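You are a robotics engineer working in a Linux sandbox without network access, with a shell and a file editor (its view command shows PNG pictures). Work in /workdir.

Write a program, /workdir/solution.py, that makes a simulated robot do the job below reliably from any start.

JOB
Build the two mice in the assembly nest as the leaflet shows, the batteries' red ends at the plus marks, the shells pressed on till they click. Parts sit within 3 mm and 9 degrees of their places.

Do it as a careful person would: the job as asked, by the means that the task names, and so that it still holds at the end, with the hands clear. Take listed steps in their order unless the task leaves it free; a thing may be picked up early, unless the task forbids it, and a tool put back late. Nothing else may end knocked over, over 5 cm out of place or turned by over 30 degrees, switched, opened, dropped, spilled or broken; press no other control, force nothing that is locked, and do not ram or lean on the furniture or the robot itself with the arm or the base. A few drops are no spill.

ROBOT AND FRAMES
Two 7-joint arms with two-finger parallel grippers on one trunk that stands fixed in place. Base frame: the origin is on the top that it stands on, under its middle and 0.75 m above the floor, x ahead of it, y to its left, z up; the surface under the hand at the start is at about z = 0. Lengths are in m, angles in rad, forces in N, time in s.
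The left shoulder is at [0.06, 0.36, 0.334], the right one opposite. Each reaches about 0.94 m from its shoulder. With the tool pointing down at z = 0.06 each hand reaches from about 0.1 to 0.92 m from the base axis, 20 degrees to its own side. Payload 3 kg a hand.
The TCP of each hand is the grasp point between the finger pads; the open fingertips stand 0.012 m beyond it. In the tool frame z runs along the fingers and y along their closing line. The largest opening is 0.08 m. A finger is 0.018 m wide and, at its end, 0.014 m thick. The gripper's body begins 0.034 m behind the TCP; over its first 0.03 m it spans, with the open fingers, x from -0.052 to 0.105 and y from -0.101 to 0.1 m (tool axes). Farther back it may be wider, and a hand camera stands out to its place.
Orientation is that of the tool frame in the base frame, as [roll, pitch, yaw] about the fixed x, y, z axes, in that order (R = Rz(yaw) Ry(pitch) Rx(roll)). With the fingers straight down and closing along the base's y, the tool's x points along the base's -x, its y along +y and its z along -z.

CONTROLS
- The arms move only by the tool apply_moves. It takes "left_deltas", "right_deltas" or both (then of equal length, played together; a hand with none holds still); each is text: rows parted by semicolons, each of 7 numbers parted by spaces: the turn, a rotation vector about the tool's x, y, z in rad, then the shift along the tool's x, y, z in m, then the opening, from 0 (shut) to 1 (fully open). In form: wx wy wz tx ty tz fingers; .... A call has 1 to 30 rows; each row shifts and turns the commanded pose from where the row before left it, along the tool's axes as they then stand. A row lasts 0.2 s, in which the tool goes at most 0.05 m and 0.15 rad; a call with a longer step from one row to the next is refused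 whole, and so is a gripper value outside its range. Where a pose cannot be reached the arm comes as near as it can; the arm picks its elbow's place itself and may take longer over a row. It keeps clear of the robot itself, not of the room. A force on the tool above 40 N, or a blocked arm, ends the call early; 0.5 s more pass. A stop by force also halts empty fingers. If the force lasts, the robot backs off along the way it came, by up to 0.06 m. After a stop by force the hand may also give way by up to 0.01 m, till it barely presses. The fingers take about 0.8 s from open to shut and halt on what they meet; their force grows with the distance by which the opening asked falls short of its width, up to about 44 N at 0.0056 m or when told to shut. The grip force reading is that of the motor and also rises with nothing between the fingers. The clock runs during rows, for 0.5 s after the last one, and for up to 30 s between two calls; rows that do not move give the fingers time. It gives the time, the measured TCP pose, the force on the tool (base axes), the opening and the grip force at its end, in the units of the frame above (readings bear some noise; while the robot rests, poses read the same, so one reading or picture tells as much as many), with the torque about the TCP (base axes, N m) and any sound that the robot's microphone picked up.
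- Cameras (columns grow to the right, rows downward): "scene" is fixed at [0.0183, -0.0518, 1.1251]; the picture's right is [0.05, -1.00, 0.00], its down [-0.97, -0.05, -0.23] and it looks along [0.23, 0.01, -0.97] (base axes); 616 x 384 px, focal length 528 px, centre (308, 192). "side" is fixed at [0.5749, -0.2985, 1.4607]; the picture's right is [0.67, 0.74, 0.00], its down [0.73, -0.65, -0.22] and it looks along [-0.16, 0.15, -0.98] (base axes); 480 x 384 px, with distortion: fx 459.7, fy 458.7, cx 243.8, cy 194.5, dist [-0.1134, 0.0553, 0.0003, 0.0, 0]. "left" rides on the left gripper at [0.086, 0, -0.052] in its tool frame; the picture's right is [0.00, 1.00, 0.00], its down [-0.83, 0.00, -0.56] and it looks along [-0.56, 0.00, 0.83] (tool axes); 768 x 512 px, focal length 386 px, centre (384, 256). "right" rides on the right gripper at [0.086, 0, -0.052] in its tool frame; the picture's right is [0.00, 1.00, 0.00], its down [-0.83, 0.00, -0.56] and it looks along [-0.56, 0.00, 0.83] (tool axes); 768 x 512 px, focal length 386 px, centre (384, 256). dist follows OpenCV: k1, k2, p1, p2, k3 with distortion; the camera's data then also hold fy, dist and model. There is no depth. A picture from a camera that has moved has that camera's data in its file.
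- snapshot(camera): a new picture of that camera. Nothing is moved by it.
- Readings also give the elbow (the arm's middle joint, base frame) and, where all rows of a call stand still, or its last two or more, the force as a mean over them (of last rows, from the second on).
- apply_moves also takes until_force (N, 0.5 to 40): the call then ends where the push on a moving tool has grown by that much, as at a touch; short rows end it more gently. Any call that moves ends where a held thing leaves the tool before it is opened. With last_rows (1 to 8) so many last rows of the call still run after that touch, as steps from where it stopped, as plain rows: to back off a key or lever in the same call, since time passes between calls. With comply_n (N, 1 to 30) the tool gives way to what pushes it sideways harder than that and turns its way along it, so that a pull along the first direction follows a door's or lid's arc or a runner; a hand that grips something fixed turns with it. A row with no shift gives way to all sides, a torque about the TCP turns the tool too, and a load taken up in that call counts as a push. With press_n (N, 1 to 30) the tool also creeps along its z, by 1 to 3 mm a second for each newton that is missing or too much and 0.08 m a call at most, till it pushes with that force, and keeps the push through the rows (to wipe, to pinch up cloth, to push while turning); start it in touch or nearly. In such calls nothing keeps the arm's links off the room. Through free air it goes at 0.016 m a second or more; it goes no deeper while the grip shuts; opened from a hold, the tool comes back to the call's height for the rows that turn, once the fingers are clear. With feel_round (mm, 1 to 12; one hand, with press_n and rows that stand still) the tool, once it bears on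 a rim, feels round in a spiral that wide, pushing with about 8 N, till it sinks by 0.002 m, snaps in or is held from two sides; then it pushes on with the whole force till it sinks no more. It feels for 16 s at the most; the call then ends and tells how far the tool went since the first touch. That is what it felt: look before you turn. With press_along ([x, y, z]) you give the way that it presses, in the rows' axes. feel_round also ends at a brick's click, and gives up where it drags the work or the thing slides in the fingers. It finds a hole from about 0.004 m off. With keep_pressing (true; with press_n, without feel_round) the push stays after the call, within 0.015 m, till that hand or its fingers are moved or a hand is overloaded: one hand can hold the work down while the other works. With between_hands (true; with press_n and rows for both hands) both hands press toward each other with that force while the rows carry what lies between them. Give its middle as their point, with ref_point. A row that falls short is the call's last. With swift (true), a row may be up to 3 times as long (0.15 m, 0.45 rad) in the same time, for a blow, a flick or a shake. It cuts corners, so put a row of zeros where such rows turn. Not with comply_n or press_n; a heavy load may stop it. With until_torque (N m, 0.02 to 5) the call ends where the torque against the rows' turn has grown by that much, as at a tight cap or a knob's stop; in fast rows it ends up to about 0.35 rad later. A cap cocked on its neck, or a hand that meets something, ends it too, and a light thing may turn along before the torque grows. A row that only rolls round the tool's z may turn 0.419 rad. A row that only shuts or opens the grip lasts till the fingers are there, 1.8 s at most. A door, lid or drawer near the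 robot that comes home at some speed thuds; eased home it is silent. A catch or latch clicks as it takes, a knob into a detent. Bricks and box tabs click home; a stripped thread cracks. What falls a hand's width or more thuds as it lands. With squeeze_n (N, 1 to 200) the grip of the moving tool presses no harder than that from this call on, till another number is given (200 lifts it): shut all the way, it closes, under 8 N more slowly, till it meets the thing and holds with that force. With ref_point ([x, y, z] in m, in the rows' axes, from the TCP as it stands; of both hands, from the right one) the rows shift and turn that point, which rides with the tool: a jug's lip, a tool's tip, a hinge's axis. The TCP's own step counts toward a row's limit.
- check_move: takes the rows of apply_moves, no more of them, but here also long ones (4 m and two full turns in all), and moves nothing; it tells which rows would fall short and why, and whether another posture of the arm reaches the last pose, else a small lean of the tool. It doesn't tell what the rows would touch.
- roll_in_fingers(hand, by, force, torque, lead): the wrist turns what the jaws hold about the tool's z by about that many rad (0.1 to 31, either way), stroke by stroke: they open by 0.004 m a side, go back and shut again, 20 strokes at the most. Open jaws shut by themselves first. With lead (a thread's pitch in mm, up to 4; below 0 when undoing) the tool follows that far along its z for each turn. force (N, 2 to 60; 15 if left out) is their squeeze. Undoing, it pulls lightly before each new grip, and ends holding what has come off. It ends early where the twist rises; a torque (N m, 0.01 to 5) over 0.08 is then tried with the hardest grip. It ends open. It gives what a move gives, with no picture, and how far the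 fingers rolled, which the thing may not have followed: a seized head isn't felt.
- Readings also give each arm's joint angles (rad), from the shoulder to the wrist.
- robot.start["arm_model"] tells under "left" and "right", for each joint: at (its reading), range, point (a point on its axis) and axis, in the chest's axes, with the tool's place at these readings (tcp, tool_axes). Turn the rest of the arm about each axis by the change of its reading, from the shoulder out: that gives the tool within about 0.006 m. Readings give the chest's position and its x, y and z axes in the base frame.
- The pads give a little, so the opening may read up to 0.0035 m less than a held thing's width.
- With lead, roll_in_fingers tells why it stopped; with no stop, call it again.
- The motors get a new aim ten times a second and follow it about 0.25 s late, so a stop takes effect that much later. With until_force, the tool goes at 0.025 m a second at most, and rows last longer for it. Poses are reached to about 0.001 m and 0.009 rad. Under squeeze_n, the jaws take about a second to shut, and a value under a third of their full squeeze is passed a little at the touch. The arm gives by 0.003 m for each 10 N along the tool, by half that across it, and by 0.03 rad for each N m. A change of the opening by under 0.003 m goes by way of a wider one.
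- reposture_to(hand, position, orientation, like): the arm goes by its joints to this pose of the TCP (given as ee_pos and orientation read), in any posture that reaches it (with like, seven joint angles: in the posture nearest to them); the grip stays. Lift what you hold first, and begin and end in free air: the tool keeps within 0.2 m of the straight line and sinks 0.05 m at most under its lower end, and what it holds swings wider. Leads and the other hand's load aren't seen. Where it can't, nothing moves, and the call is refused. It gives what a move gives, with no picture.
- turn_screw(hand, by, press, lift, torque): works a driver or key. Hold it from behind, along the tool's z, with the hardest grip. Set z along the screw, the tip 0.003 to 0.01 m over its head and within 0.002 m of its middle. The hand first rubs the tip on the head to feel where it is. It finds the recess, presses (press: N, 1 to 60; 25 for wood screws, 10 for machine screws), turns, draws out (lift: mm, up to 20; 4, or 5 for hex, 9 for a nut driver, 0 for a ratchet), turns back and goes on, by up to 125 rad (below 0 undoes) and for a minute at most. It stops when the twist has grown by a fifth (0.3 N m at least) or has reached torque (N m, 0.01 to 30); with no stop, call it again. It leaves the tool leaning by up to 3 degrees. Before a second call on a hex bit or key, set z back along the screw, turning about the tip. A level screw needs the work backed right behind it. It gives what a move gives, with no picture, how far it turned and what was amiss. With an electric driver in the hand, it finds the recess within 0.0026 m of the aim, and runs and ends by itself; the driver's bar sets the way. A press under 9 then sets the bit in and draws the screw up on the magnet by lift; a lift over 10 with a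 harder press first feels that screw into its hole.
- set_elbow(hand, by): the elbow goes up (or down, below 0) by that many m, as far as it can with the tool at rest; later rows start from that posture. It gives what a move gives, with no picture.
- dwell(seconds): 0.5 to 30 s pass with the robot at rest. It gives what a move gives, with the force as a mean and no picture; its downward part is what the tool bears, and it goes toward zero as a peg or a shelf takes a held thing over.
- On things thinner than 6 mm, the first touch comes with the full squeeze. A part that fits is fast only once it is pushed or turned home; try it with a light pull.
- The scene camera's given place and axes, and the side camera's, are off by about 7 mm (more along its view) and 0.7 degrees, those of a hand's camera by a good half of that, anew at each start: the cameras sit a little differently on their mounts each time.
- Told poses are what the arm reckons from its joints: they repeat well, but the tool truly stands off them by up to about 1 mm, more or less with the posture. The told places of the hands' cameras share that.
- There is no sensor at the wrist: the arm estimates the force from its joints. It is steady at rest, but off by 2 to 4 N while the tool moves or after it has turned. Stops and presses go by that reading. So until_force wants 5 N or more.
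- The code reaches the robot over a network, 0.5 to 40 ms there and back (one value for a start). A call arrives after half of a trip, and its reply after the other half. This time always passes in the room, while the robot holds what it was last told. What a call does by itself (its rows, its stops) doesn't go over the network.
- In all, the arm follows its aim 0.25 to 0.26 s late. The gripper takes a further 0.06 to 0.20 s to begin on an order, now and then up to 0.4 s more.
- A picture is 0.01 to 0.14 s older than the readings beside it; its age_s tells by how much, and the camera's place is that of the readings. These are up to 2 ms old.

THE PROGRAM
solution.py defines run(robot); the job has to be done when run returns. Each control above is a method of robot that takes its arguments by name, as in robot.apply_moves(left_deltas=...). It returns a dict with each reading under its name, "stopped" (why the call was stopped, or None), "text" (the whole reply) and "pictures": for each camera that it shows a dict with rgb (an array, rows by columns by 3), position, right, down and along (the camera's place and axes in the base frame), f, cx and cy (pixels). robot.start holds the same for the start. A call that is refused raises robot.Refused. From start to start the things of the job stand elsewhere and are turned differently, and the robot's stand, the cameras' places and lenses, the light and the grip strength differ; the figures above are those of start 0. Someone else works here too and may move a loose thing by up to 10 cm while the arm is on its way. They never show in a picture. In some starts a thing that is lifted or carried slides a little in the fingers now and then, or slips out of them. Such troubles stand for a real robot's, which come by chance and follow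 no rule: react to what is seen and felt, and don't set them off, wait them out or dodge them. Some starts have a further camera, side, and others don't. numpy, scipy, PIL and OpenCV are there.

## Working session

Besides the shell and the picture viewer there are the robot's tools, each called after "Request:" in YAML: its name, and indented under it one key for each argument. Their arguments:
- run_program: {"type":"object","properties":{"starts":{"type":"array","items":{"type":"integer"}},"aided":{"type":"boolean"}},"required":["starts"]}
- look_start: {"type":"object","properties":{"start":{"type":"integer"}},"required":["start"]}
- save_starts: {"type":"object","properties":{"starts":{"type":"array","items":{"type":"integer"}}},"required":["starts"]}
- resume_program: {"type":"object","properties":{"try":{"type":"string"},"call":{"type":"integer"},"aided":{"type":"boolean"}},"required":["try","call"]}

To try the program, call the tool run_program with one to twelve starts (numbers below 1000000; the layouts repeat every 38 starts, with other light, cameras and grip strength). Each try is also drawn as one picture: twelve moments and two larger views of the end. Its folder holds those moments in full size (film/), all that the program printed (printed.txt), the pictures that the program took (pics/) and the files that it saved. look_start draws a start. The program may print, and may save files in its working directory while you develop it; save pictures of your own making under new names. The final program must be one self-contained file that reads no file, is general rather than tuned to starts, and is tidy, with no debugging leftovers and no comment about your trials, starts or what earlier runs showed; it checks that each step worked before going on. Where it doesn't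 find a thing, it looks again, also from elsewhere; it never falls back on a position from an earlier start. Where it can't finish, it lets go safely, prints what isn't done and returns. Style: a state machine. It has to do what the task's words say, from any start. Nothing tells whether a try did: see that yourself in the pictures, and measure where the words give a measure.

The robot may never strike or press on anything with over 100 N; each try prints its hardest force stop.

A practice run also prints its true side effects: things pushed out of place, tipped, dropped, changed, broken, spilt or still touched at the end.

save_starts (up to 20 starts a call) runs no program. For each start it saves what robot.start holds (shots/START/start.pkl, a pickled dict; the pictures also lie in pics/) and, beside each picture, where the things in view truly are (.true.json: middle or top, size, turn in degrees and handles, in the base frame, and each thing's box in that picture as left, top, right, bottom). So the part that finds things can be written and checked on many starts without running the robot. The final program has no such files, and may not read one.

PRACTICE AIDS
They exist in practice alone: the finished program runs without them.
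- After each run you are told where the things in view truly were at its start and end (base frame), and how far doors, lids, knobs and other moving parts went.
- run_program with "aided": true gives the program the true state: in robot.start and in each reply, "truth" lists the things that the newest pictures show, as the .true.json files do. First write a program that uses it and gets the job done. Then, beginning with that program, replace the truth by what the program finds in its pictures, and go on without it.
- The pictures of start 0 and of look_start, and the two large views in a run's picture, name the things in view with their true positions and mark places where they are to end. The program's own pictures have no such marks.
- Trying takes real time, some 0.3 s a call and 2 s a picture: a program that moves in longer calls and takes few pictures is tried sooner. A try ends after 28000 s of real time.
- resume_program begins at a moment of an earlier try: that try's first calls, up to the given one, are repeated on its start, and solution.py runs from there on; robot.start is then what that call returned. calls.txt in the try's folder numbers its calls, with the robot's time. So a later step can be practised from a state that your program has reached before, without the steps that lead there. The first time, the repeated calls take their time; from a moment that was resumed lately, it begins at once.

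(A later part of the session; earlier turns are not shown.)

```bash
cd /workdir; cat dev/src/e_space.py dev/src/f_rig.py dev/src/g_kinds.py
```

```text
# ---------------------------------------------------------------- free space and ways through it

BENCH_DEPTH = 0.715     # the wall stands this far ahead
HEADROOM = 0.06         # all that lies on the bench, and the finished mice, stay below this
MARGIN = 0.025          # the room that a travelling arm keeps, where it can

SLAB = Mesh(box(0, 0, 4000, 4000, -2000, 0, "table"))
TABLE = Thing(SLAB, shift())


def clearance(points, radii, things, margin=MARGIN):
    """The least distance of each set of balls from the things, if it is under the margin."""
    room = np.full(points.shape[:-1], np.inf)
    for thing in things:
        local = apply(inverse(thing.pose), points)
        near = np.maximum(thing.mesh.low - local, local - thing.mesh.high).max(-1) - radii < margin
        if near.any():
            spots = local[near]
            outside = np.min([(spots @ planes[:, :3].T + planes[:, 3]).max(-1) for planes in thing.mesh.hulls], axis=0)
            room[near] = np.minimum(room[near], outside)
    return np.minimum((room - radii).min(-1), margin)


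def ball_gap(centres, radii, other_centres, other_radii):
    squares = (dot(centres, centres)[..., None] + dot(other_centres, other_centres)[..., None, :]
               - 2 * centres @ np.swapaxes(other_centres, -1, -2))
    return (np.sqrt(np.abs(squares)) - radii[:, None] - other_radii).min((-1, -2))


def corners(mesh):
    return np.array(list(itertools.product(*zip(mesh.low, mesh.high))))


class Space:
    """The walls, the post and whatever else stands tall, and ways for an arm between them."""

    def __init__(self, arms):
        self.arms = arms
        self.side_wall = Thing(SLAB, shift(y=-0.6) @ turn("x", -90))
        self.stands = [Thing(post_mesh(), shift())] + [Thing(plinth_mesh(), shift(*arm.shoulder[:2])) for arm in arms]
        self.fixed = [Thing(SLAB, shift(x=BENCH_DEPTH) @ turn("y", -90)), self.side_wall] + self.stands
        self.tall = [Thing(Mesh(box(600, 0, 300, 3000, 0, 270, "paper")), shift())]
        self.random = np.random.default_rng(1)

    def lay_out(self, nest, leaflet):
        """The bench ends to the right of this station, and another station begins to its left."""
        y = nest.pose[1, 3]
        self.side_wall.pose[1, 3] = y - 0.68
        self.tall = [leaflet, Thing(Mesh(box(800, 500, 1000, 1000, 0, 270, "paper")), shift(y=y + 0.6))]

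    def other(self, arm):
        return self.arms[arm is self.arms[0]]

    def body_room(self, arm, joints, things, beside):
        """The room round an arm's links and hand, with the other arm at the joint angles beside."""
        other = self.other(arm)
        balls, radii, links = arm.balls(joints).astype(np.float32), arm.radii.astype(np.float32), arm.ball_links
        outer, far, root = links > 1, links > 3, links <= 1
        return np.minimum.reduce([
            clearance(balls[..., outer, :], radii[outer], self.fixed + self.tall + things),
            ball_gap(balls, radii, other.balls(beside).astype(np.float32), other.radii.astype(np.float32)) - 0.02,
            ball_gap(balls[..., far, :], radii[far], balls[..., root, :], radii[root])])

    def travel_room(self, arm, joints, beside):
        """The room round an arm, its fingers and its load, which all keep above the things on the bench."""
        points = corners(fingers_mesh(round(arm.width / MM)))
        if arm.load:
            points = np.vstack([points, apply(arm.grip, corners(arm.load.mesh))])
        points = apply(arm.tool(joints), points)
        floor = [Thing(SLAB, shift(z=HEADROOM - 0.01))]
        return np.minimum(self.body_room(arm, joints, floor, beside), clearance(points, 0.01, self.fixed + self.tall + floor))

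    def route(self, arm, goal):
        """The corners of a clear way in joint space to the goal, or None."""
        straight = np.linspace(arm.joints, goal, 4)
        blend = np.maximum(1 - np.abs(np.linspace(0, 3, 55)[:, None] - np.arange(4)), 0)
        ways, spread = straight[None], np.full((4, 7), 0.3) * np.array([0, 1, 1, 0])[:, None]
        for attempt in range(16):
            path = blend @ ways
            room = self.travel_room(arm, path, self.other(arm).joints)
            gone = np.cumsum(np.linalg.norm(np.diff(path, axis=1, prepend=path[:, :1]) * JOINT_WEIGHTS, axis=-1), axis=1)
            wanted = np.minimum(room[:, :1] + 0.03 * gone, room[:, -1:] + 0.03 * (gone[:, -1:] - gone))
            short = np.maximum(np.minimum(wanted, 0.7 * MARGIN) - 0.003 - room, 0).sum(1)
            order = np.argsort(gone[:, -1] + 30 * short + (short > 0))
            if short[order[0]] == 0:
                return ways[order[0], 1:] if attempt else straight[-1:]
            trials = ways[order[:5]].mean(0) + spread * (0.4, 1, 2)[attempt % 3] * self.random.normal(size=(40, 4, 7))
            trials[:, 1:3] = np.clip(trials[:, 1:3], arm.limits[:, 0] + 0.1, arm.limits[:, 1] - 0.1)
            ways = np.concatenate([ways[order[:3]], trials])
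        return None
# ---------------------------------------------------------------- the robot's controls

class Setback(Exception):
    """Something didn't go as planned."""


class Rig:
    """The robot, with its readings kept in the arms."""

    def __init__(self, robot):
        self.robot = robot
        start = robot.start
        chest = shift(*start["chest position"])
        chest[:3, :3] = np.transpose(start["chest axes"])
        self.arms = [Arm(name, start["arm_model"][name], chest) for name in ("left", "right")]
        self.space = Space(self.arms)
        self.sounds = []
        self.read(start)
        for arm in self.arms:
            arm.aim = arm.pose
            arm.mount = inverse(arm.pose) @ camera_pose(start["pictures"][arm.name])

    def read(self, reply):
        for arm in self.arms:
            arm.pose = shift(*reply[arm.name + "_ee_pos"])
            arm.pose[:3, :3] = Rotation.from_euler("xyz", reply[arm.name + "_orientation"]).as_matrix()
            arm.joints = np.array(reply[arm.name + "_joint angles"])
            arm.width, arm.force = reply[arm.name + "_width"], np.array(reply[arm.name + "_force"])
        self.stop = reply.get("stopped")
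        self.sounds += [reply["heard"]] if reply.get("heard") else []
        return not self.stop

    def play(self, arm, way, **options):
        """Aim at these poses, one a row; true if nothing stopped the arm."""
        for first in range(0, len(way), 30):
            poses = [arm.aim] + way[first:first + 30]
            steps = [step_of(inverse(a) @ b) for a, b in zip(poses, poses[1:])]
            rows = [" ".join(f"{value:.7f}" for value in (*step[3:], *step[:3], arm.opening / OPEN)) for step in steps]
            if not self.read(self.robot.apply_moves(**{arm.name + "_deltas": "; ".join(rows)}, **options)):
                on_line = "on the row's line" in self.stop
                arm.aim = nearest_on(poses, arm.pose) if on_line else arm.pose
                return False
            arm.aim = arm.pose if "press_n" in options else poses[-1]
        return True

    def slide(self, arm, *poses, pace=0.02, rest=2, **options):
        """Go straight through these poses, at a pace in m a row."""
        way = []
        for here, pose in zip((arm.aim, *poses), poses):
            whole = step_of(inverse(here) @ pose)
            count = int(max(np.linalg.norm(whole[:3]) / pace, np.linalg.norm(whole[3:]) / 0.12)) + 1
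            way += [here @ pose_of(whole * (k + 1) / count) for k in range(count)]
        return self.play(arm, way + way[-1:] * rest, **options)

    def move(self, arm, pose, **options):
        """A straight move that nothing should stop."""
        if not self.slide(arm, pose, **options):
            raise Setback(f"the {arm.name} arm was stopped: {self.stop}")

    def jaws(self, arm, opening, squeeze=200):
        arm.opening = float(np.clip(opening, 0, OPEN))
        if abs(arm.width - arm.opening) > 0.001:
            self.play(arm, [arm.aim] * 3, squeeze_n=squeeze)

    def swing(self, arm, joints, pose=None):
        """Go by the joints to a posture, along a clear way and in hops too short to stray from it."""
        way = self.space.route(arm, joints)
        if way is None:
            raise Setback(f"the {arm.name} arm has no clear way")
        hops = []
        for here, corner in zip([arm.joints, *way], way):
            count = int(np.abs((corner - here) * JOINT_WEIGHTS).max() / 0.7) + 1
            hops += list(np.linspace(here, corner, count + 1)[1:])
        for hop in hops:
            aim = pose if pose is not None and hop is hops[-1] else arm.tool(hop)
            angles = Rotation.from_matrix(aim[:3, :3]).as_euler("xyz")
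            arrived = self.read(self.robot.reposture_to(hand=arm.name, position=aim[:3, 3].tolist(),
                                                        orientation=angles.tolist(), like=hop.tolist()))
            arm.aim = aim if arrived else arm.pose
            if not arrived:
                raise Setback(f"the {arm.name} arm was stopped: {self.stop}")
            if arm.load and arm.width < 0.002:
                raise Setback(f"the {arm.load.kind.name} has left the fingers")

    def ways_to(self, arm, poses, costs):
        """The cost, joint angles and pose of the free postures that reach any of the poses, best first."""
        joints, strain = arm.postures(np.array(poses))
        which, kind = np.nonzero(np.isfinite(strain))
        joints = joints[which, kind]
        room = self.space.travel_room(arm, joints, self.space.other(arm).rest)
        cost = (strain + np.reshape(costs, (-1, 1)))[which, kind] + 40 * (MARGIN - room) + 0.15 * np.abs(joints - arm.joints) @ JOINT_WEIGHTS
        return [(cost[k], joints[k], poses[which[k]]) for k in np.argsort(cost) if room[k] > 0.003]

    def park(self, arm):
        if np.abs(arm.joints - arm.rest).max() > 0.2:
            self.swing(arm, arm.rest)

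    def picture(self, arm):
        picture = self.robot.snapshot(camera=arm.name)["pictures"][arm.name]
        rgb = picture["rgb"].astype(np.float32)
        if arm.tint is None:
            arm.tint = unit(np.median(rgb[200:].reshape(-1, 3), axis=0)) * 3 ** 0.5
        rgb /= (arm.tint * np.median(rgb[200::4, ::4])).astype(np.float32)
        return rgb, (picture["f"], picture["cx"], picture["cy"])

    def look(self, arm):
        rgb, lens = self.picture(arm)
        if not arm.sighted:
            self.sight(arm, rgb, lens)
        return View(rgb, lens, arm.pose @ arm.mount, [(fingers_mesh(round(arm.width / MM, 1)), arm.pose)])

    @staticmethod
    def sight(arm, rgb, lens):
        """Correct the camera's place on the hand from where it sees the open fingers."""
        views, mesh, slack = [View(rgb, lens, DOWN @ arm.mount, [])], fingers_mesh(round(arm.width / MM)), (4, 4, 4, 0.4, 0.4, 0.4)
        fits = []
        for offset in sorted(itertools.product((0, -0.006, 0.006), repeat=3), key=np.linalg.norm):
            seed = DOWN @ arm.mount @ shift(*offset) @ inverse(arm.mount)
            fits.append(fit(mesh, seed, views, [], slack, (24, 8, 3), home=DOWN))
            if sum(score > 0.5 for _, score in fits) == 2:
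                break
        pose, score = fit(mesh, max(fits, key=lambda found: found[1])[0], views, [], slack, (3, 2, 2), home=DOWN)
        if score > 0.45:
            arm.mount, arm.sighted = inverse(pose) @ DOWN @ arm.mount, True


def camera_pose(picture):
    pose = shift(*picture["position"])
    pose[:3, :3] = Rotation.from_matrix(np.transpose([picture[key] for key in ("right", "down", "along")])).as_matrix()
    return pose


def nearest_on(way, pose):
    """The pose along a way that lies nearest to a given one."""
    along = [a @ pose_of(share * step_of(inverse(a) @ b)) for a, b in zip(way, way[1:]) for share in np.linspace(0, 1, 21)]
    return min(along, key=lambda other: np.linalg.norm(other[:3, 3] - pose[:3, 3]))
# ---------------------------------------------------------------- kinds of things, their grips and their seats

@dataclass(eq=False)
class Grip:
    tool: np.ndarray        # the tool's pose in the part's frame
    skew: np.ndarray        # the part of that by which the pads stand askew; the shutting fingers may turn it away
    width: float            # the part's width between the pads, square and askew
    span: float
    cost: float             # 0 for the surest grip

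    @property
    def held(self):
        """The part's pose in the tool's frame, once it lies square between the pads."""
        return self.skew @ inverse(self.tool)


def both_ways(*angles):
    return (0, *(side * angle for angle in angles for side in (-1, 1)))


def pinch(x, tips, width, cost=0.0, y=0.0, yaw=0.0, length=17, tilts=(0,), twists=(0,), rolls=(0,)):
    """Grips from above on a piece of this width and length at (x, y), with the fingers' lowest point at the height tips (mm).

    The hand stands either way round; it is tilted about its closing line, twisted about the vertical and rolled sideways.
    """
    grips = []
    for way, tilt, twist, roll in itertools.product((0, 180), tilts, twists, rolls):
        square = turn("z", yaw) @ turn("y", tilt) @ turn("z", way) @ DOWN
        edge = apply(square, np.c_[PAD_EDGE[:, 0], np.zeros(len(PAD_EDGE)), PAD_EDGE[:, 1]])
        spot = np.average(edge, axis=0, weights=np.exp(-edge[:, 2] / 3))
        lift = tips - edge[:, 2].min() + (width / 2 + 12) * np.sin(abs(roll) * DEG)
        square = shift(*np.array([x - spot[0], y - spot[1], lift]) * MM) @ square
        tool = about(np.array([x, y, tips + 3]) * MM, turn("z", yaw + twist) @ turn("x", roll) @ turn("z", -yaw)) @ square
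        span = (width + length * np.sin(abs(twist) * DEG)) / np.cos(twist * DEG) + 6 * np.sin(abs(roll) * DEG)
        extra = 0.3 * bool(tilt) + abs(tilt) / 40 + bool(twist) + abs(twist) / 20 + abs(roll) / 8
        grips.append(Grip(tool, inverse(square) @ tool, width * MM, span * MM, cost + extra))
    return grips


def turned_grips(grips, motion, cost=0.0):
    return [replace(grip, tool=motion @ grip.tool, cost=grip.cost + cost) for grip in grips]


TILTS = both_ways(15, 30, 42)


def base_grips():
    grips = pinch(-5, 1.2, 57.4, tilts=TILTS) + pinch(8, 1.2, 57.1, 0.4) + pinch(-18, 1.2, 57.5, 0.6, tilts=TILTS)
    return grips + pinch(-35, 9.5, 18.4, 2, tilts=TILTS) + pinch(-35, 9.5, 10.9, 2, yaw=90, tilts=TILTS)


def board_grips():
    grips = pinch(7.95, 9.8, 14.6, length=10, tilts=both_ways(12, 25, 38), twists=both_ways(20))
    grips += pinch(7.95, 7.8, 14.6, rolls=(-13, 13), tilts=both_ways(20))
    return grips + pinch(7.95, 5.5, 10, 1, yaw=90) + pinch(7.95, 9.8, 10, 1.2, yaw=90, length=14.6, tilts=TILTS, twists=both_ways(20))


def wheel_grips():
    grips = pinch(0, 3.6, 6.8)
    for (tilt, tips), side in itertools.product(((15, 4.9), (30, 5.7), (45, 5.9)), (-1, 1)):
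        grips += turned_grips(pinch(0, tips, 6.8), turn("y", side * tilt), tilt / 40)
    for tilt in (-55, -35, 35, 55):
        grips += turned_grips(pinch(0, -3, 21.4, yaw=90), turn("x", tilt), 2)
    return grips


def battery_grips():
    grips = pinch(0, -2.2, 10, yaw=90) + pinch(0, -3.4, 10, 0.2, yaw=90, tilts=TILTS, twists=both_ways(20, 40))
    grips += pinch(0, -3.4, 43.7, 1.5, length=4, tilts=TILTS)
    for y in (-14, 14):
        grips += pinch(0, -3.4, 10, 1.5, y=y, yaw=90, tilts=TILTS, twists=both_ways(30))
    return grips


def receiver_grips():
    grips = pinch(0, 9.5, 15.6, length=7.5, tilts=TILTS, twists=both_ways(20))
    grips += pinch(0, 11, 7.5, 0.8, yaw=90, length=15.6, tilts=TILTS, twists=both_ways(25))
    for side in (-1, 1):
        lying = about(np.array([0, 0, 14.8 * MM]), turn("y", side * 90))
        grips += turned_grips(pinch(0, 12, 15.6, tilts=-side * np.array([0, 45, 50, 55])), lying, 1)
    return grips


def shell_grips(end, near):
    grips = pinch(end * near, 1.5, 57.3, tilts=TILTS, rolls=both_ways(7)) + pinch(end * 19, 1.5, 56.6, 1, tilts=TILTS)
    return grips + pinch(end * near, 9.2, 57.3, 1.2, tilts=TILTS) + pinch(end * 13, 1.5, 57.3, 1, tilts=TILTS, twists=(-15, 15), length=8)


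FLAT = ("y", 0)
EITHER_WAY = (shift(), turn("z", 180))


@dataclass(eq=False)
class Kind:
    name: str
    mesh: Mesh
    count: int = 1
    yaws: range = range(0, 360, 15)         # the headings to try when looking for it
    seeds: int = 4                          # how many likely places to try
    least: float = 0.6                      # the least score at which it counts as found
    rests: tuple = (FLAT,)                  # the turns that give its ways of lying
    perches: bool = False                   # it may well lie aslant on other things
    round: bool = False                     # a turn about its y makes no difference
    grips: tuple = ()
    seat: np.ndarray = None                 # its place in the mouse (a base's: in its half of the nest)
    twins: tuple = (shift(),)               # turns that make no difference there
    hover: float = 0.015                    # how far above its seat it is lined up
    drop: float = 0.0                       # how far above its seat the fingers must stop
    squeeze: float = 200
    clicks: bool = False


NEST = Kind("nest", nest_mesh(), yaws=range(-20, 21, 5), seeds=2)
LEAFLET = Kind("leaflet", leaflet_mesh())
HOLDER = Kind("holder", holder_mesh(), 2, range(-90, 90, 8))
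CRADLE = shift(z=0.0258)    # a wheel's place in a holder

BOARD = Kind("circuit board", board_mesh(), 2, perches=True, grips=board_grips(), seat=shift(0.0192, 0, 0.0105), squeeze=25)
WHEEL = Kind("wheel", wheel_mesh(), 2, range(0, 360, 30), rests=(FLAT, ("x", 55)), round=True, grips=wheel_grips(),
             seat=shift(0.02715, 0, 0.0251), twins=EITHER_WAY, squeeze=25)
BATTERY = Kind("battery", battery_mesh(), 2, perches=True, round=True, grips=battery_grips(), seat=shift(-0.016, 0, 0.0132),
               hover=0.02, drop=0.0053, squeeze=25)
RECEIVER = Kind("receiver", receiver_mesh(), 2, range(0, 360, 20), 7, 0.9, (FLAT, ("y", 90)), grips=receiver_grips(),
                seat=shift(-0.035, 0, 0.008), twins=EITHER_WAY, hover=0.013)

COLOURS = {"white": 0.055, "blue": -0.055}      # each mouse's half of the nest
BASES = {colour: Kind(f"{colour} base", base_mesh(colour), grips=base_grips(), seat=shift(y=y, z=0.0198), hover=0.022)
         for colour, y in COLOURS.items()}
SHELLS, COVERS = ({colour: Kind(f"{colour} {name}", shell_mesh(colour, end), grips=shell_grips(end, near),
                                seat=shift(z=0.0068), hover=0.035, clicks=True) for colour in COLOURS}
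                  for name, end, near in (("button shell", 1, 11.5), ("battery cover", -1, 9.5)))

# The leaflet's steps, each with the kind of part for either mouse.
STEPS = [BASES, *(dict.fromkeys(COLOURS, kind) for kind in (BOARD, WHEEL, BATTERY, RECEIVER)), SHELLS, COVERS]

# Things are looked for in this order, so that the plainer ones are blanked out for the rest.
SEARCH_ORDER = [[NEST], [LEAFLET], [HOLDER], [BOARD], [*BASES.values(), *SHELLS.values(), *COVERS.values()],
                [WHEEL], [BATTERY], [RECEIVER]]


def upright(kind, pose, up):
    """A pose with a round part turned about its axle so that its z points as far up as it can."""
    return pose @ turn("y", np.arctan2(pose[:3, 0] @ up, pose[:3, 2] @ up) / DEG) if kind.round else pose
```

```bash
cd /workdir; cat dev/src/h_find.py dev/src/i_plan.py
```

```text
# ---------------------------------------------------------------- finding things

@functools.cache
def pattern(mesh, rest):
    """Spots that a mesh shows from above, as (paint, weight, spots): the most telling paint first, a ring round it last."""
    lying = resting(mesh, rest)
    points = apply(lying, mesh.points)
    low, high = points.min(0), points.max(0)
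    step = np.sqrt(np.prod((high - low)[:2])) / 30
    rim = min(2 * MM + 0.25 * high[2], 0.015)
    grid = np.stack(np.meshgrid(*(np.arange(a - rim - 3 * step, b + rim + 3 * step, step) for a, b in zip(low, high[:2]))), -1)
    above = View(None, (1e4, 0.5, 0.5), shift(z=10) @ turn("x", 180), [])
    pixels = above.project(level(grid.reshape(-1, 2), 0))
    depth, _, paint, owner = above.cast(pixels, [(mesh, lying)])
    inside = (owner == 0) & (paint > 0)
    away = ndimage.distance_transform_edt(~inside.reshape(grid.shape[:2])).ravel() * step
    spots = apply(above.pose, above.rays(pixels) * np.where(inside, depth, 10 - min(high[2] / 2, 0.01))[:, None])
    paints, counts = np.unique(paint[inside], return_counts=True)
    shares = np.sqrt(counts) / np.sqrt(counts).sum()
    telling = counts * np.linalg.norm(tone(PAINT_COLOURS[paints]) - tone(PAINT_COLOURS[0]), axis=1) ** 2
    groups = [(paints[k], shares[k], inside & (paint == paints[k])) for k in np.argsort(-telling)]
    groups.append((groups[0][0], -0.6, (away > rim) & (away < rim + 2 * step)))
    random = np.random.default_rng(0)
    return [(paint, weight, apply(inverse(lying), random.permutation(spots[chosen])[:int(50 * abs(weight)) + 2]))
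            for paint, weight, chosen in groups]


def resting(mesh, rest):
    """The pose of a mesh that is turned over by rest and lies on the level z = 0, its middle over the origin."""
    turned = turn(*rest) @ shift(*-mesh.centre)
    return shift(z=-apply(turned, mesh.points)[:, 2].min()) @ turned


def likeness(view, mesh, pose, rest=FLAT):
    """How well the colours in a view fit a mesh at a pose."""
    means = [sample(view.evidence(paint), view.project(apply(pose, spots))).mean() for paint, _, spots in pattern(mesh, rest)]
    return weigh(means, mesh, rest)


def weigh(means, mesh, rest):
    """One score from the evidence for each part of a pattern; without its most telling paint it is nothing."""
    return np.minimum(2 * means[0], 1) * sum(mean * np.float32(weight) for mean, (_, weight, _) in zip(means, pattern(mesh, rest)))


class Search:
    """A search for things in a few views, in which some known things are blanked out."""

    def __init__(self, views, blanked, supports):
        self.views = [(view, view.covered(view.fingers + scene_of(blanked))) for view in views]
        self.others, self.supports = blanked + supports, supports

    def _plan(self, paint, origin, cell, shape):
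        """The evidence for a paint on a level grid; near views count most."""
        total, weight = np.full(shape, 1e-7, np.float32), np.full(shape, 1e-6, np.float32)
        x, y = (origin[k] + cell * np.arange(shape[k], dtype=np.float32) for k in (0, 1))
        for view, covered in self.views:
            local = inverse(view.pose)[:3] @ np.array([(0, cell, 0, 0), (cell, 0, 0, 0), (*origin, 1)]).T
            lens = np.array([(view.focal, 0, view.middle[0]), (0, view.focal, view.middle[1]), (0, 0, 1)])
            free, evidence = (cv2.warpPerspective(image, lens @ local, shape[::-1], flags=cv2.INTER_LINEAR | cv2.WARP_INVERSE_MAP)
                              for image in ((~covered).astype(np.float32), view.evidence(paint)))
            ahead = local[2, 0] * np.arange(shape[1]) + local[2, 1] * np.arange(shape[0])[:, None] + local[2, 2] > 0
            place = view.pose[:3, 3].tolist()
            worth = (free > 0.99) * ahead * (0.1 / ((x[:, None] - place[0]) ** 2 + (y - place[1]) ** 2 + place[2] ** 2)) ** 5
            total, weight = total + worth * evidence, weight + worth
        return (total / weight).astype(np.float32)

    def _seeds(self, kind, rest, area, count):
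        """Poses within an area (two corners) at which the colours suggest a kind of thing, best first."""
        mesh, lying = kind.mesh, resting(kind.mesh, rest)
        size = np.ptp(apply(lying, mesh.points), axis=0)[:2].min()
        cell = np.clip(size / 14, 2 * MM, 6 * MM)
        low, border = np.array(area[0]), int((mesh.radius + 0.03) / cell)
        rows, columns = ((area[1] - low) / cell).astype(int) + 1
        shape = rows + 2 * border, columns + 2 * border
        plan = functools.cache(lambda paint, z: self._plan(paint, (*(low - border * cell), z * 2 * cell), cell, shape))

        def mean(paint, spots):
            cells = (spots / (cell, cell, 2 * cell)).round().astype(int) + (border, border, 0)
            return sum(plan(paint, z)[i:i + rows, j:j + columns] for i, j, z in cells) / len(cells)

        turned = [turn("z", yaw) @ lying for yaw in kind.yaws]
        scores = np.array([weigh([mean(paint, apply(pose, spots)) for paint, _, spots in pattern(mesh, rest)], mesh, rest)
                           for pose in turned])
        seeds, reach, least = [], int(0.7 * size / cell) + 1, max(0.12, 0.45 * scores.max())
        for _ in range(count):
            _, i, j = np.unravel_index(scores.argmax(), scores.shape)
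            if scores[:, i, j].max() < least:
                break
            window = scores[:, max(i - reach, 0):i + reach + 1, max(j - reach, 0):j + reach + 1]
            enough = 0.75 * window.max()
            while window.max() > enough:
                which, k, m = np.unravel_index(window.argmax(), window.shape)
                seeds.append(shift(*(low + cell * np.array([max(i - reach, 0) + k, max(j - reach, 0) + m]))) @ turned[which])
                window[np.cos((np.array(kind.yaws) - kind.yaws[which]) * DEG) > 0.6] = 0
            window[:] = 0
        return seeds

    def _clearest(self, mesh, rest, pose):
        """The nearest view that shows all of a thing, or else the nearest few that show some of it."""
        spots = apply(pose, np.vstack([spots for _, weight, spots in pattern(mesh, rest) if weight > 0]))
        shares = []
        for view, covered in sorted(self.views, key=lambda pair: np.linalg.norm(pair[0].pose[:3, 3] - spots.mean(0))):
            pixels = view.project(spots)
            column, row = pixels[view.inside(pixels)].astype(int).T
            shares.append(((~covered[row, column]).sum() / len(spots), view))
            if shares[-1][0] > 0.9:
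                return [view]
        return [view for share, view in sorted(shares, key=lambda pair: -pair[0])[:2] if share > 0.15]

    def settle(self, kind, pose):
        """The thing that the views show at about this pose."""
        mesh, centre = kind.mesh, apply(pose, kind.mesh.centre)
        rest = max(kind.rests, key=lambda rest: np.abs(turn(*rest)[2, :3] @ pose[2, :3]))
        others, views = nearby(self.others, centre, mesh.radius), self._clearest(mesh, rest, pose)
        if not views:
            return Thing(mesh, pose, kind)
        toward = views[0].pose[:3, 3] - centre
        reach = int(np.clip((0.003 + mesh.radius / 8) * views[0].focal / np.linalg.norm(toward), 5, 18))

        def attempt(seed, rise, tilt):
            found, score = fit(mesh, seed, views, scene_of(others), (8, 8, rise, tilt, tilt, 10), (reach, 4, 2))
            return Thing(mesh, upright(kind, found, UP), kind, score + max(likeness(view, mesh, found, rest) for view in views))

        best = attempt(pose, 0.7, 0.4)
        if self.supports and kind is not WHEEL and clearance(centre[None], mesh.radius, others) < 0:
            ways = range(0, 360, 60) if 0.3 < best.score < 1.25 else ()
            for seed in [best.pose] + [about(centre, turn("z", way) @ turn("y", 18) @ turn("z", -way)) @ pose for way in ways]:
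                leaning = attempt(shift(*toward * 0.005 / toward[2]) @ seed, 6, 8)
                best = leaning if leaning.score > best.score + 0.03 else best
        return best

    def candidates(self, kind, area, count):
        """Things of a kind that may lie in an area, each with its score."""
        for rest in kind.rests:
            for pose in self._seeds(kind, rest, area, count):
                yield self.settle(kind, shift(z=height_of(self.supports, apply(pose, kind.mesh.centre))) @ pose)


def overlap(a, b):
    """Whether the middle of either thing lies over the other."""
    def over(one, other):
        spot = apply(inverse(other.pose), np.r_[one.centre[:2], other.centre[2]])
        return (np.abs(spot - other.mesh.centre) < (other.mesh.high - other.mesh.low) / 2 + 2 * MM).all()
    return over(a, b) or over(b, a)


def lies_over(upper, lower):
    outlines = [cv2.convexHull((thing.points[:, :2] / MM).astype(np.float32)) for thing in (upper, lower)]
    return cv2.intersectConvexConvex(*outlines)[0] > 3


def scene_of(things):
    return [(thing.mesh, thing.pose) for thing in things]


def nearby(things, point, distance):
    return [thing for thing in things if np.linalg.norm(thing.centre - point) < thing.mesh.radius + distance + 0.03]


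def height_of(things, point):
    """How high the things reach at a point."""
    above = View(None, (1e4, 0.5, 0.5), shift(*point[:2], 1) @ turn("x", 180), [])
    depth = above.cast(np.array([(0.0, 0.0), (40, 40), (-40, -40)]), scene_of(things))[0]
    return max(1 - np.median(depth), 0)


class Bench:
    """What is known to lie on the bench."""

    def __init__(self, space):
        self.space = space
        self.things = []
        self.mice = {}              # by colour: the base in the nest, with all that is built on it
        self.used = Counter()       # how many parts of each kind are in the mice
        self.upset = set()          # kinds that have fallen or been pushed, and may lie anyhow

    def of(self, *kinds):
        return [thing for thing in self.things if thing.kind in kinds]

    @property
    def nest(self):
        return self.of(NEST)[0]

    @property
    def parts(self):
        return [thing for thing in self.things if thing.kind.grips]

    def around(self, point, distance, without=None):
        return [thing for thing in nearby(self.things + list(self.mice.values()), point, distance) if thing is not without]

    def area(self, kind):
        """The corners of the area where a kind of thing may lie."""
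        if kind is NEST:
            return np.array([(0.05, -0.6), (0.5, 0.5)])
        x, y = self.nest.pose[:2, 3]
        return np.array([(x + 0.19, y - 0.1), (x + 0.3, y + 0.11)] if kind is LEAFLET else [(-0.02, y - 0.56), (0.68, y + 0.57)])

    def scan(self, views, stale=(), window=(-np.inf, np.inf)):
        """Look within a window (two corners) for all that is missing, and afresh for the stale things; gives what was found."""
        self.things = [thing for thing in self.things if thing not in stale]
        known = len(self.things)
        for tier in SEARCH_ORDER:
            wanted = Counter({kind: kind.count - self.used[kind] - len(self.of(kind)) for kind in tier})
            found = []
            for kind in +wanted:
                if kind is NEST or self.of(NEST):
                    hints = [thing.pose for thing in stale if thing.kind is kind]
                    found += self._candidates(kind, views, np.clip(self.area(kind), *window), hints)
            for thing in sorted(found, key=lambda thing: -thing.score):
                if thing.score > thing.kind.least and wanted[thing.kind] > 0 and not any(overlap(thing, other) for other in self.of(*tier)):
                    self.things.append(thing)
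                    wanted[thing.kind] -= 1
        return self.things[known:]

    def _candidates(self, kind, views, area, hints):
        mice = list(self.mice.values())
        supports = self.of(NEST, HOLDER) + mice if kind.perches or kind is WHEEL or kind in self.upset else []
        if kind not in self.upset:
            supports = [thing for thing in supports if thing not in mice]
        search = Search(views, [thing for thing in self.space.stands + self.things + mice if thing not in supports], supports)
        if kind is WHEEL:
            hints = hints + [holder.pose @ CRADLE for holder in self.of(HOLDER)]
        if kind is LEAFLET:     # its print hides its colour, so its whole area is tried
            hints = [shift(*spot) for spot in itertools.product(*map(np.arange, *area, (0.025, 0.025)))]
        found = [search.settle(kind, pose) for pose in hints]
        if kind not in (WHEEL, LEAFLET) or kind in self.upset:
            found += search.candidates(kind, area, kind.seeds)
        return found
# ---------------------------------------------------------------- choosing arms, grips and places

CARRY = HEADROOM + 0.012    # the height at which a load's lowest point travels
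DETOUR = 6                  # the cost of setting a part down and gripping it anew
UNSURE = 8                  # how much more a grip's cost counts when the part is to be seated from it


@dataclass(eq=False)
class Reach:
    """How an arm brings its tool down to a pose, to pick a part up or to put it down."""
    arm: Arm
    pose: np.ndarray
    rise: float                 # how far above the pose the arm arrives and leaves
    cost: float
    gap: float                  # how much wider than the part the fingers open
    joints: np.ndarray = None   # the posture up there
    grip: Grip = None
    host: Thing = None          # what the part is put on, if not on the bench
    place: np.ndarray = None    # the part's pose on the host, or on the bench
    colour: str = None          # the mouse that it is seated in

    @property
    def raised(self):
        return shift(z=self.rise) @ self.pose


@functools.cache
def finger_points(opening):
    mesh = fingers_mesh(opening)
    points = np.vstack([np.linspace(a, b, int(np.linalg.norm(b - a) / 0.003) + 2) for a, b in mesh.points[mesh.edges]])
    return np.unique(points[points[:, 2] > -0.036].round(4), axis=0)


def finger_cost(pose, width, gap, things):
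    """How tight it is for the fingers at a pose, shut on a part and opened by a gap; infinite if they touch something."""
    points = apply(pose, np.vstack([finger_points(round(opening / MM)) for opening in (width, width + gap)]))
    room, side_room = clearance(np.stack([points, points + 3 * MM * UP]), 0, things + [TABLE], 4 * MM)
    return 2 - side_room / (2 * MM) if room > 0.3 * MM else np.inf


def rise_for(tool, part):
    return max(CARRY - min(part.points[:, 2].min(), tool[2, 3] - TIP), 0.035)


class Planner:
    def __init__(self, space, bench):
        self.space, self.bench = space, bench
        self.spoilt = Counter()     # what has gone wrong with this step so far, as extra cost

    def _posed(self, reaches, things):
        """Those reaches that an arm can make, each with its best posture, cheapest first."""
        found = []
        for arm in self.space.arms:
            own = [reach for reach in reaches if reach.arm is arm]
            if not own:
                continue
            joints, strain = arm.postures(np.array([(reach.pose, reach.raised) for reach in own]))
            smooth = np.abs(joints[:, 0] - joints[:, 1]).max(-1) < 0.6
            cost = np.where(smooth, strain.max(1), np.inf)
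            which, kind = np.nonzero(np.isfinite(cost))
            room = self.space.body_room(arm, joints[which, :, kind], things + [TABLE], self.space.other(arm).rest).min(-1)
            cost[which, kind] += np.where(room > 0.003, 40 * (MARGIN - room), np.inf)
            found += [replace(reach, joints=joints[k, 1, cost[k].argmin()], cost=reach.cost + cost[k].min())
                      for k, reach in enumerate(own) if np.isfinite(cost[k].min())]
        return sorted(found, key=lambda reach: reach.cost)

    def picks(self, part, others, costs):
        """Ways to pick a part up, by its grips with a cost between two bounds."""
        reaches, close = [], nearby(others + self.space.stands, part.centre, 0.06)
        for grip in part.kind.grips:
            pose = part.pose @ grip.tool
            if costs[0] <= grip.cost < costs[1] and lean(pose) > 120 * DEG:
                cost, gap = min((finger_cost(pose, grip.span, gap, close) + extra, gap) for gap, extra in ((0.012, 0), (0.006, 0.6)))
                reaches += [Reach(arm, pose, rise_for(pose, part), cost + grip.cost + self.spoilt[arm, grip], gap, grip=grip)
                            for arm in self.space.arms if np.isfinite(cost)]
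        return self._posed(reaches, others + [part])

    def _placings(self, arm, part, held, width, goals):
        """Ways to put a held part down; each goal is a host, a pose on it and a mouse's colour."""
        kind, reaches = part.kind, []
        held = upright(kind, held, -UP)
        for host, place, colour in goals:
            goal = replace(part, pose=place if host is None else host.pose @ place)
            pose = goal.pose @ inverse(held)
            if lean(pose) > 120 * DEG:
                drop, gap = (kind.drop, 0.004) if colour and kind.drop else (0, 0.008)
                pose = shift(z=drop) @ pose
                cost = finger_cost(pose, width, gap, self.bench.around(goal.centre, 0.06, part))
                reaches += [Reach(arm, pose, rise_for(pose, goal), cost + self.spoilt[arm, colour], gap, host=host, place=place, colour=colour)
                            for _ in [0] if np.isfinite(cost)]
        return self._posed(reaches, self.bench.around(self.bench.nest.centre, 1, part))

    def seating(self, arm, part, held, width, colours):
        """The best way to seat a held part in one of these mice, or None."""
        goals = [(self.bench.mice.get(colour, self.bench.nest), part.kind.seat @ twin, colour)
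                 for colour in colours for twin in part.kind.twins]
        return next(iter(self._placings(arm, part, held, width, goals)), None)

    def _free_spots(self, arm, part):
        """Spots on the bench with room for a part, within easy reach of this arm and of one that reaches the nest."""
        nest = self.bench.nest.centre
        spots = np.array([(x, nest[1] + y, 0.004) for x in np.arange(0.14, 0.6, 0.02) for y in np.arange(-0.48, 0.49, 0.02)])
        things = self.bench.around(nest, 1, part) + self.space.stands + self.space.tall
        room = clearance(spots[:, None], part.mesh.radius, things, 0.05)

        def stretch(arm, points):
            return np.maximum(np.abs(np.linalg.norm((points - arm.shoulder)[..., :2], axis=-1) - 0.51) - 0.17, 0)

        cost = 60 * (0.05 - room) + np.linalg.norm(spots - nest, axis=1) + 20 * stretch(arm, spots)
        cost += 20 * np.min([stretch(other, spots) + stretch(other, nest) for other in self.space.arms], axis=0)
        cost[room < 0.005] = np.inf
        for _ in range(6):
            best = spots[cost.argmin()]
            if np.isfinite(cost.min()):
                yield best[:2]
            cost[np.linalg.norm(spots - best, axis=1) < 0.07] = np.inf

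    def standing(self, arm, part, held, width):
        """The best way to set a held part down where it can be picked up well, or None."""
        if part.kind is WHEEL:
            wheels = [wheel for wheel in self.bench.of(WHEEL) if wheel is not part]
            goals = [(holder, CRADLE @ twin, None) for holder in self.bench.of(HOLDER) for twin in EITHER_WAY
                     if not any(overlap(holder, wheel) for wheel in wheels)]
            return next(iter(self._placings(arm, part, held, width, goals)), None)
        fallback = None
        for spot in self._free_spots(arm, part):
            goals = [(None, shift(*spot) @ turn("z", yaw) @ resting(part.mesh, FLAT), None) for yaw in range(0, 360, 45)]
            for reach in self._placings(arm, part, held, width, goals)[:2]:
                picks = self.picks(replace(part, pose=reach.place), self.bench.around(np.r_[spot, 0], 0.2, part), (0, 0.1))
                if any(self._serves_nest(pick.arm) for pick in picks):
                    return reach
                fallback = fallback or reach
        return fallback

    def _serves_nest(self, arm):
        poses = [self.bench.nest.pose @ shift(x, y, 0.04) @ DOWN for x in (-0.035, 0.027) for y in COLOURS.values()]
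        return np.isfinite(arm.postures(np.array(poses))[1].min(1)).all()

    def fetch(self, part, colours, without=None):
        """The best way to pick a part up for seating in one of these mice, or for setting it aside; or None."""
        others = [thing for thing in self.bench.around(part.centre, 0.3, part) if thing is not without]
        options = []
        for costs in itertools.pairwise((0, 0.5, 1.5, 2.5, np.inf)):
            for pick in self.picks(part, others, costs)[:12]:
                if not options or pick.cost + UNSURE * pick.grip.cost < min(total for total, _, _ in options):
                    seating = self.seating(pick.arm, part, pick.grip.held, pick.grip.width, colours)
                    options += [(pick.cost + seating.cost + UNSURE * pick.grip.cost, pick, True)] if seating else []
                options.append((pick.cost + self.detour(part), pick, False))
            options.sort(key=lambda option: option[0])
            while options and options[0][0] < costs[1] + self.detour(part) + 1:
                total, pick, direct = options.pop(0)
                if direct or self.standing(pick.arm, part, pick.grip.held, pick.grip.width):
                    return replace(pick, cost=total)
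        return None

    def detour(self, part):
        return DETOUR * (3 if part.kind is WHEEL else 1) + self.spoilt[part.kind]

    def destination(self, arm, grip, colours):
        """Where the part in this hand goes next."""
        seating = self.seating(arm, arm.load, arm.grip, grip.width, colours)
        if seating and seating.cost + UNSURE * grip.cost < self.detour(arm.load):
            return seating
        return self.standing(arm, arm.load, arm.grip, grip.width) or seating

    def burden(self, part):
        """A part that lies on this one, or None."""
        return next((other for other in self.bench.parts if other.kind is not WHEEL and other.centre[2] > part.centre[2] + MM
                     and other.mesh.radius < part.mesh.radius and lies_over(other, part)), None)

    def blocker(self, part, colours):
        """A part that can be moved and keeps the hand from this one, or None."""
        others = sorted((other for other in nearby(self.bench.parts, part.centre, 0.1) if other is not part and other.kind is not WHEEL),
                        key=lambda other: np.linalg.norm(other.centre - part.centre))
        movable = [other for other in others if self.fetch(other, ())]
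        return next((other for other in movable if self.fetch(part, colours, other)), movable[0] if movable else None)
```

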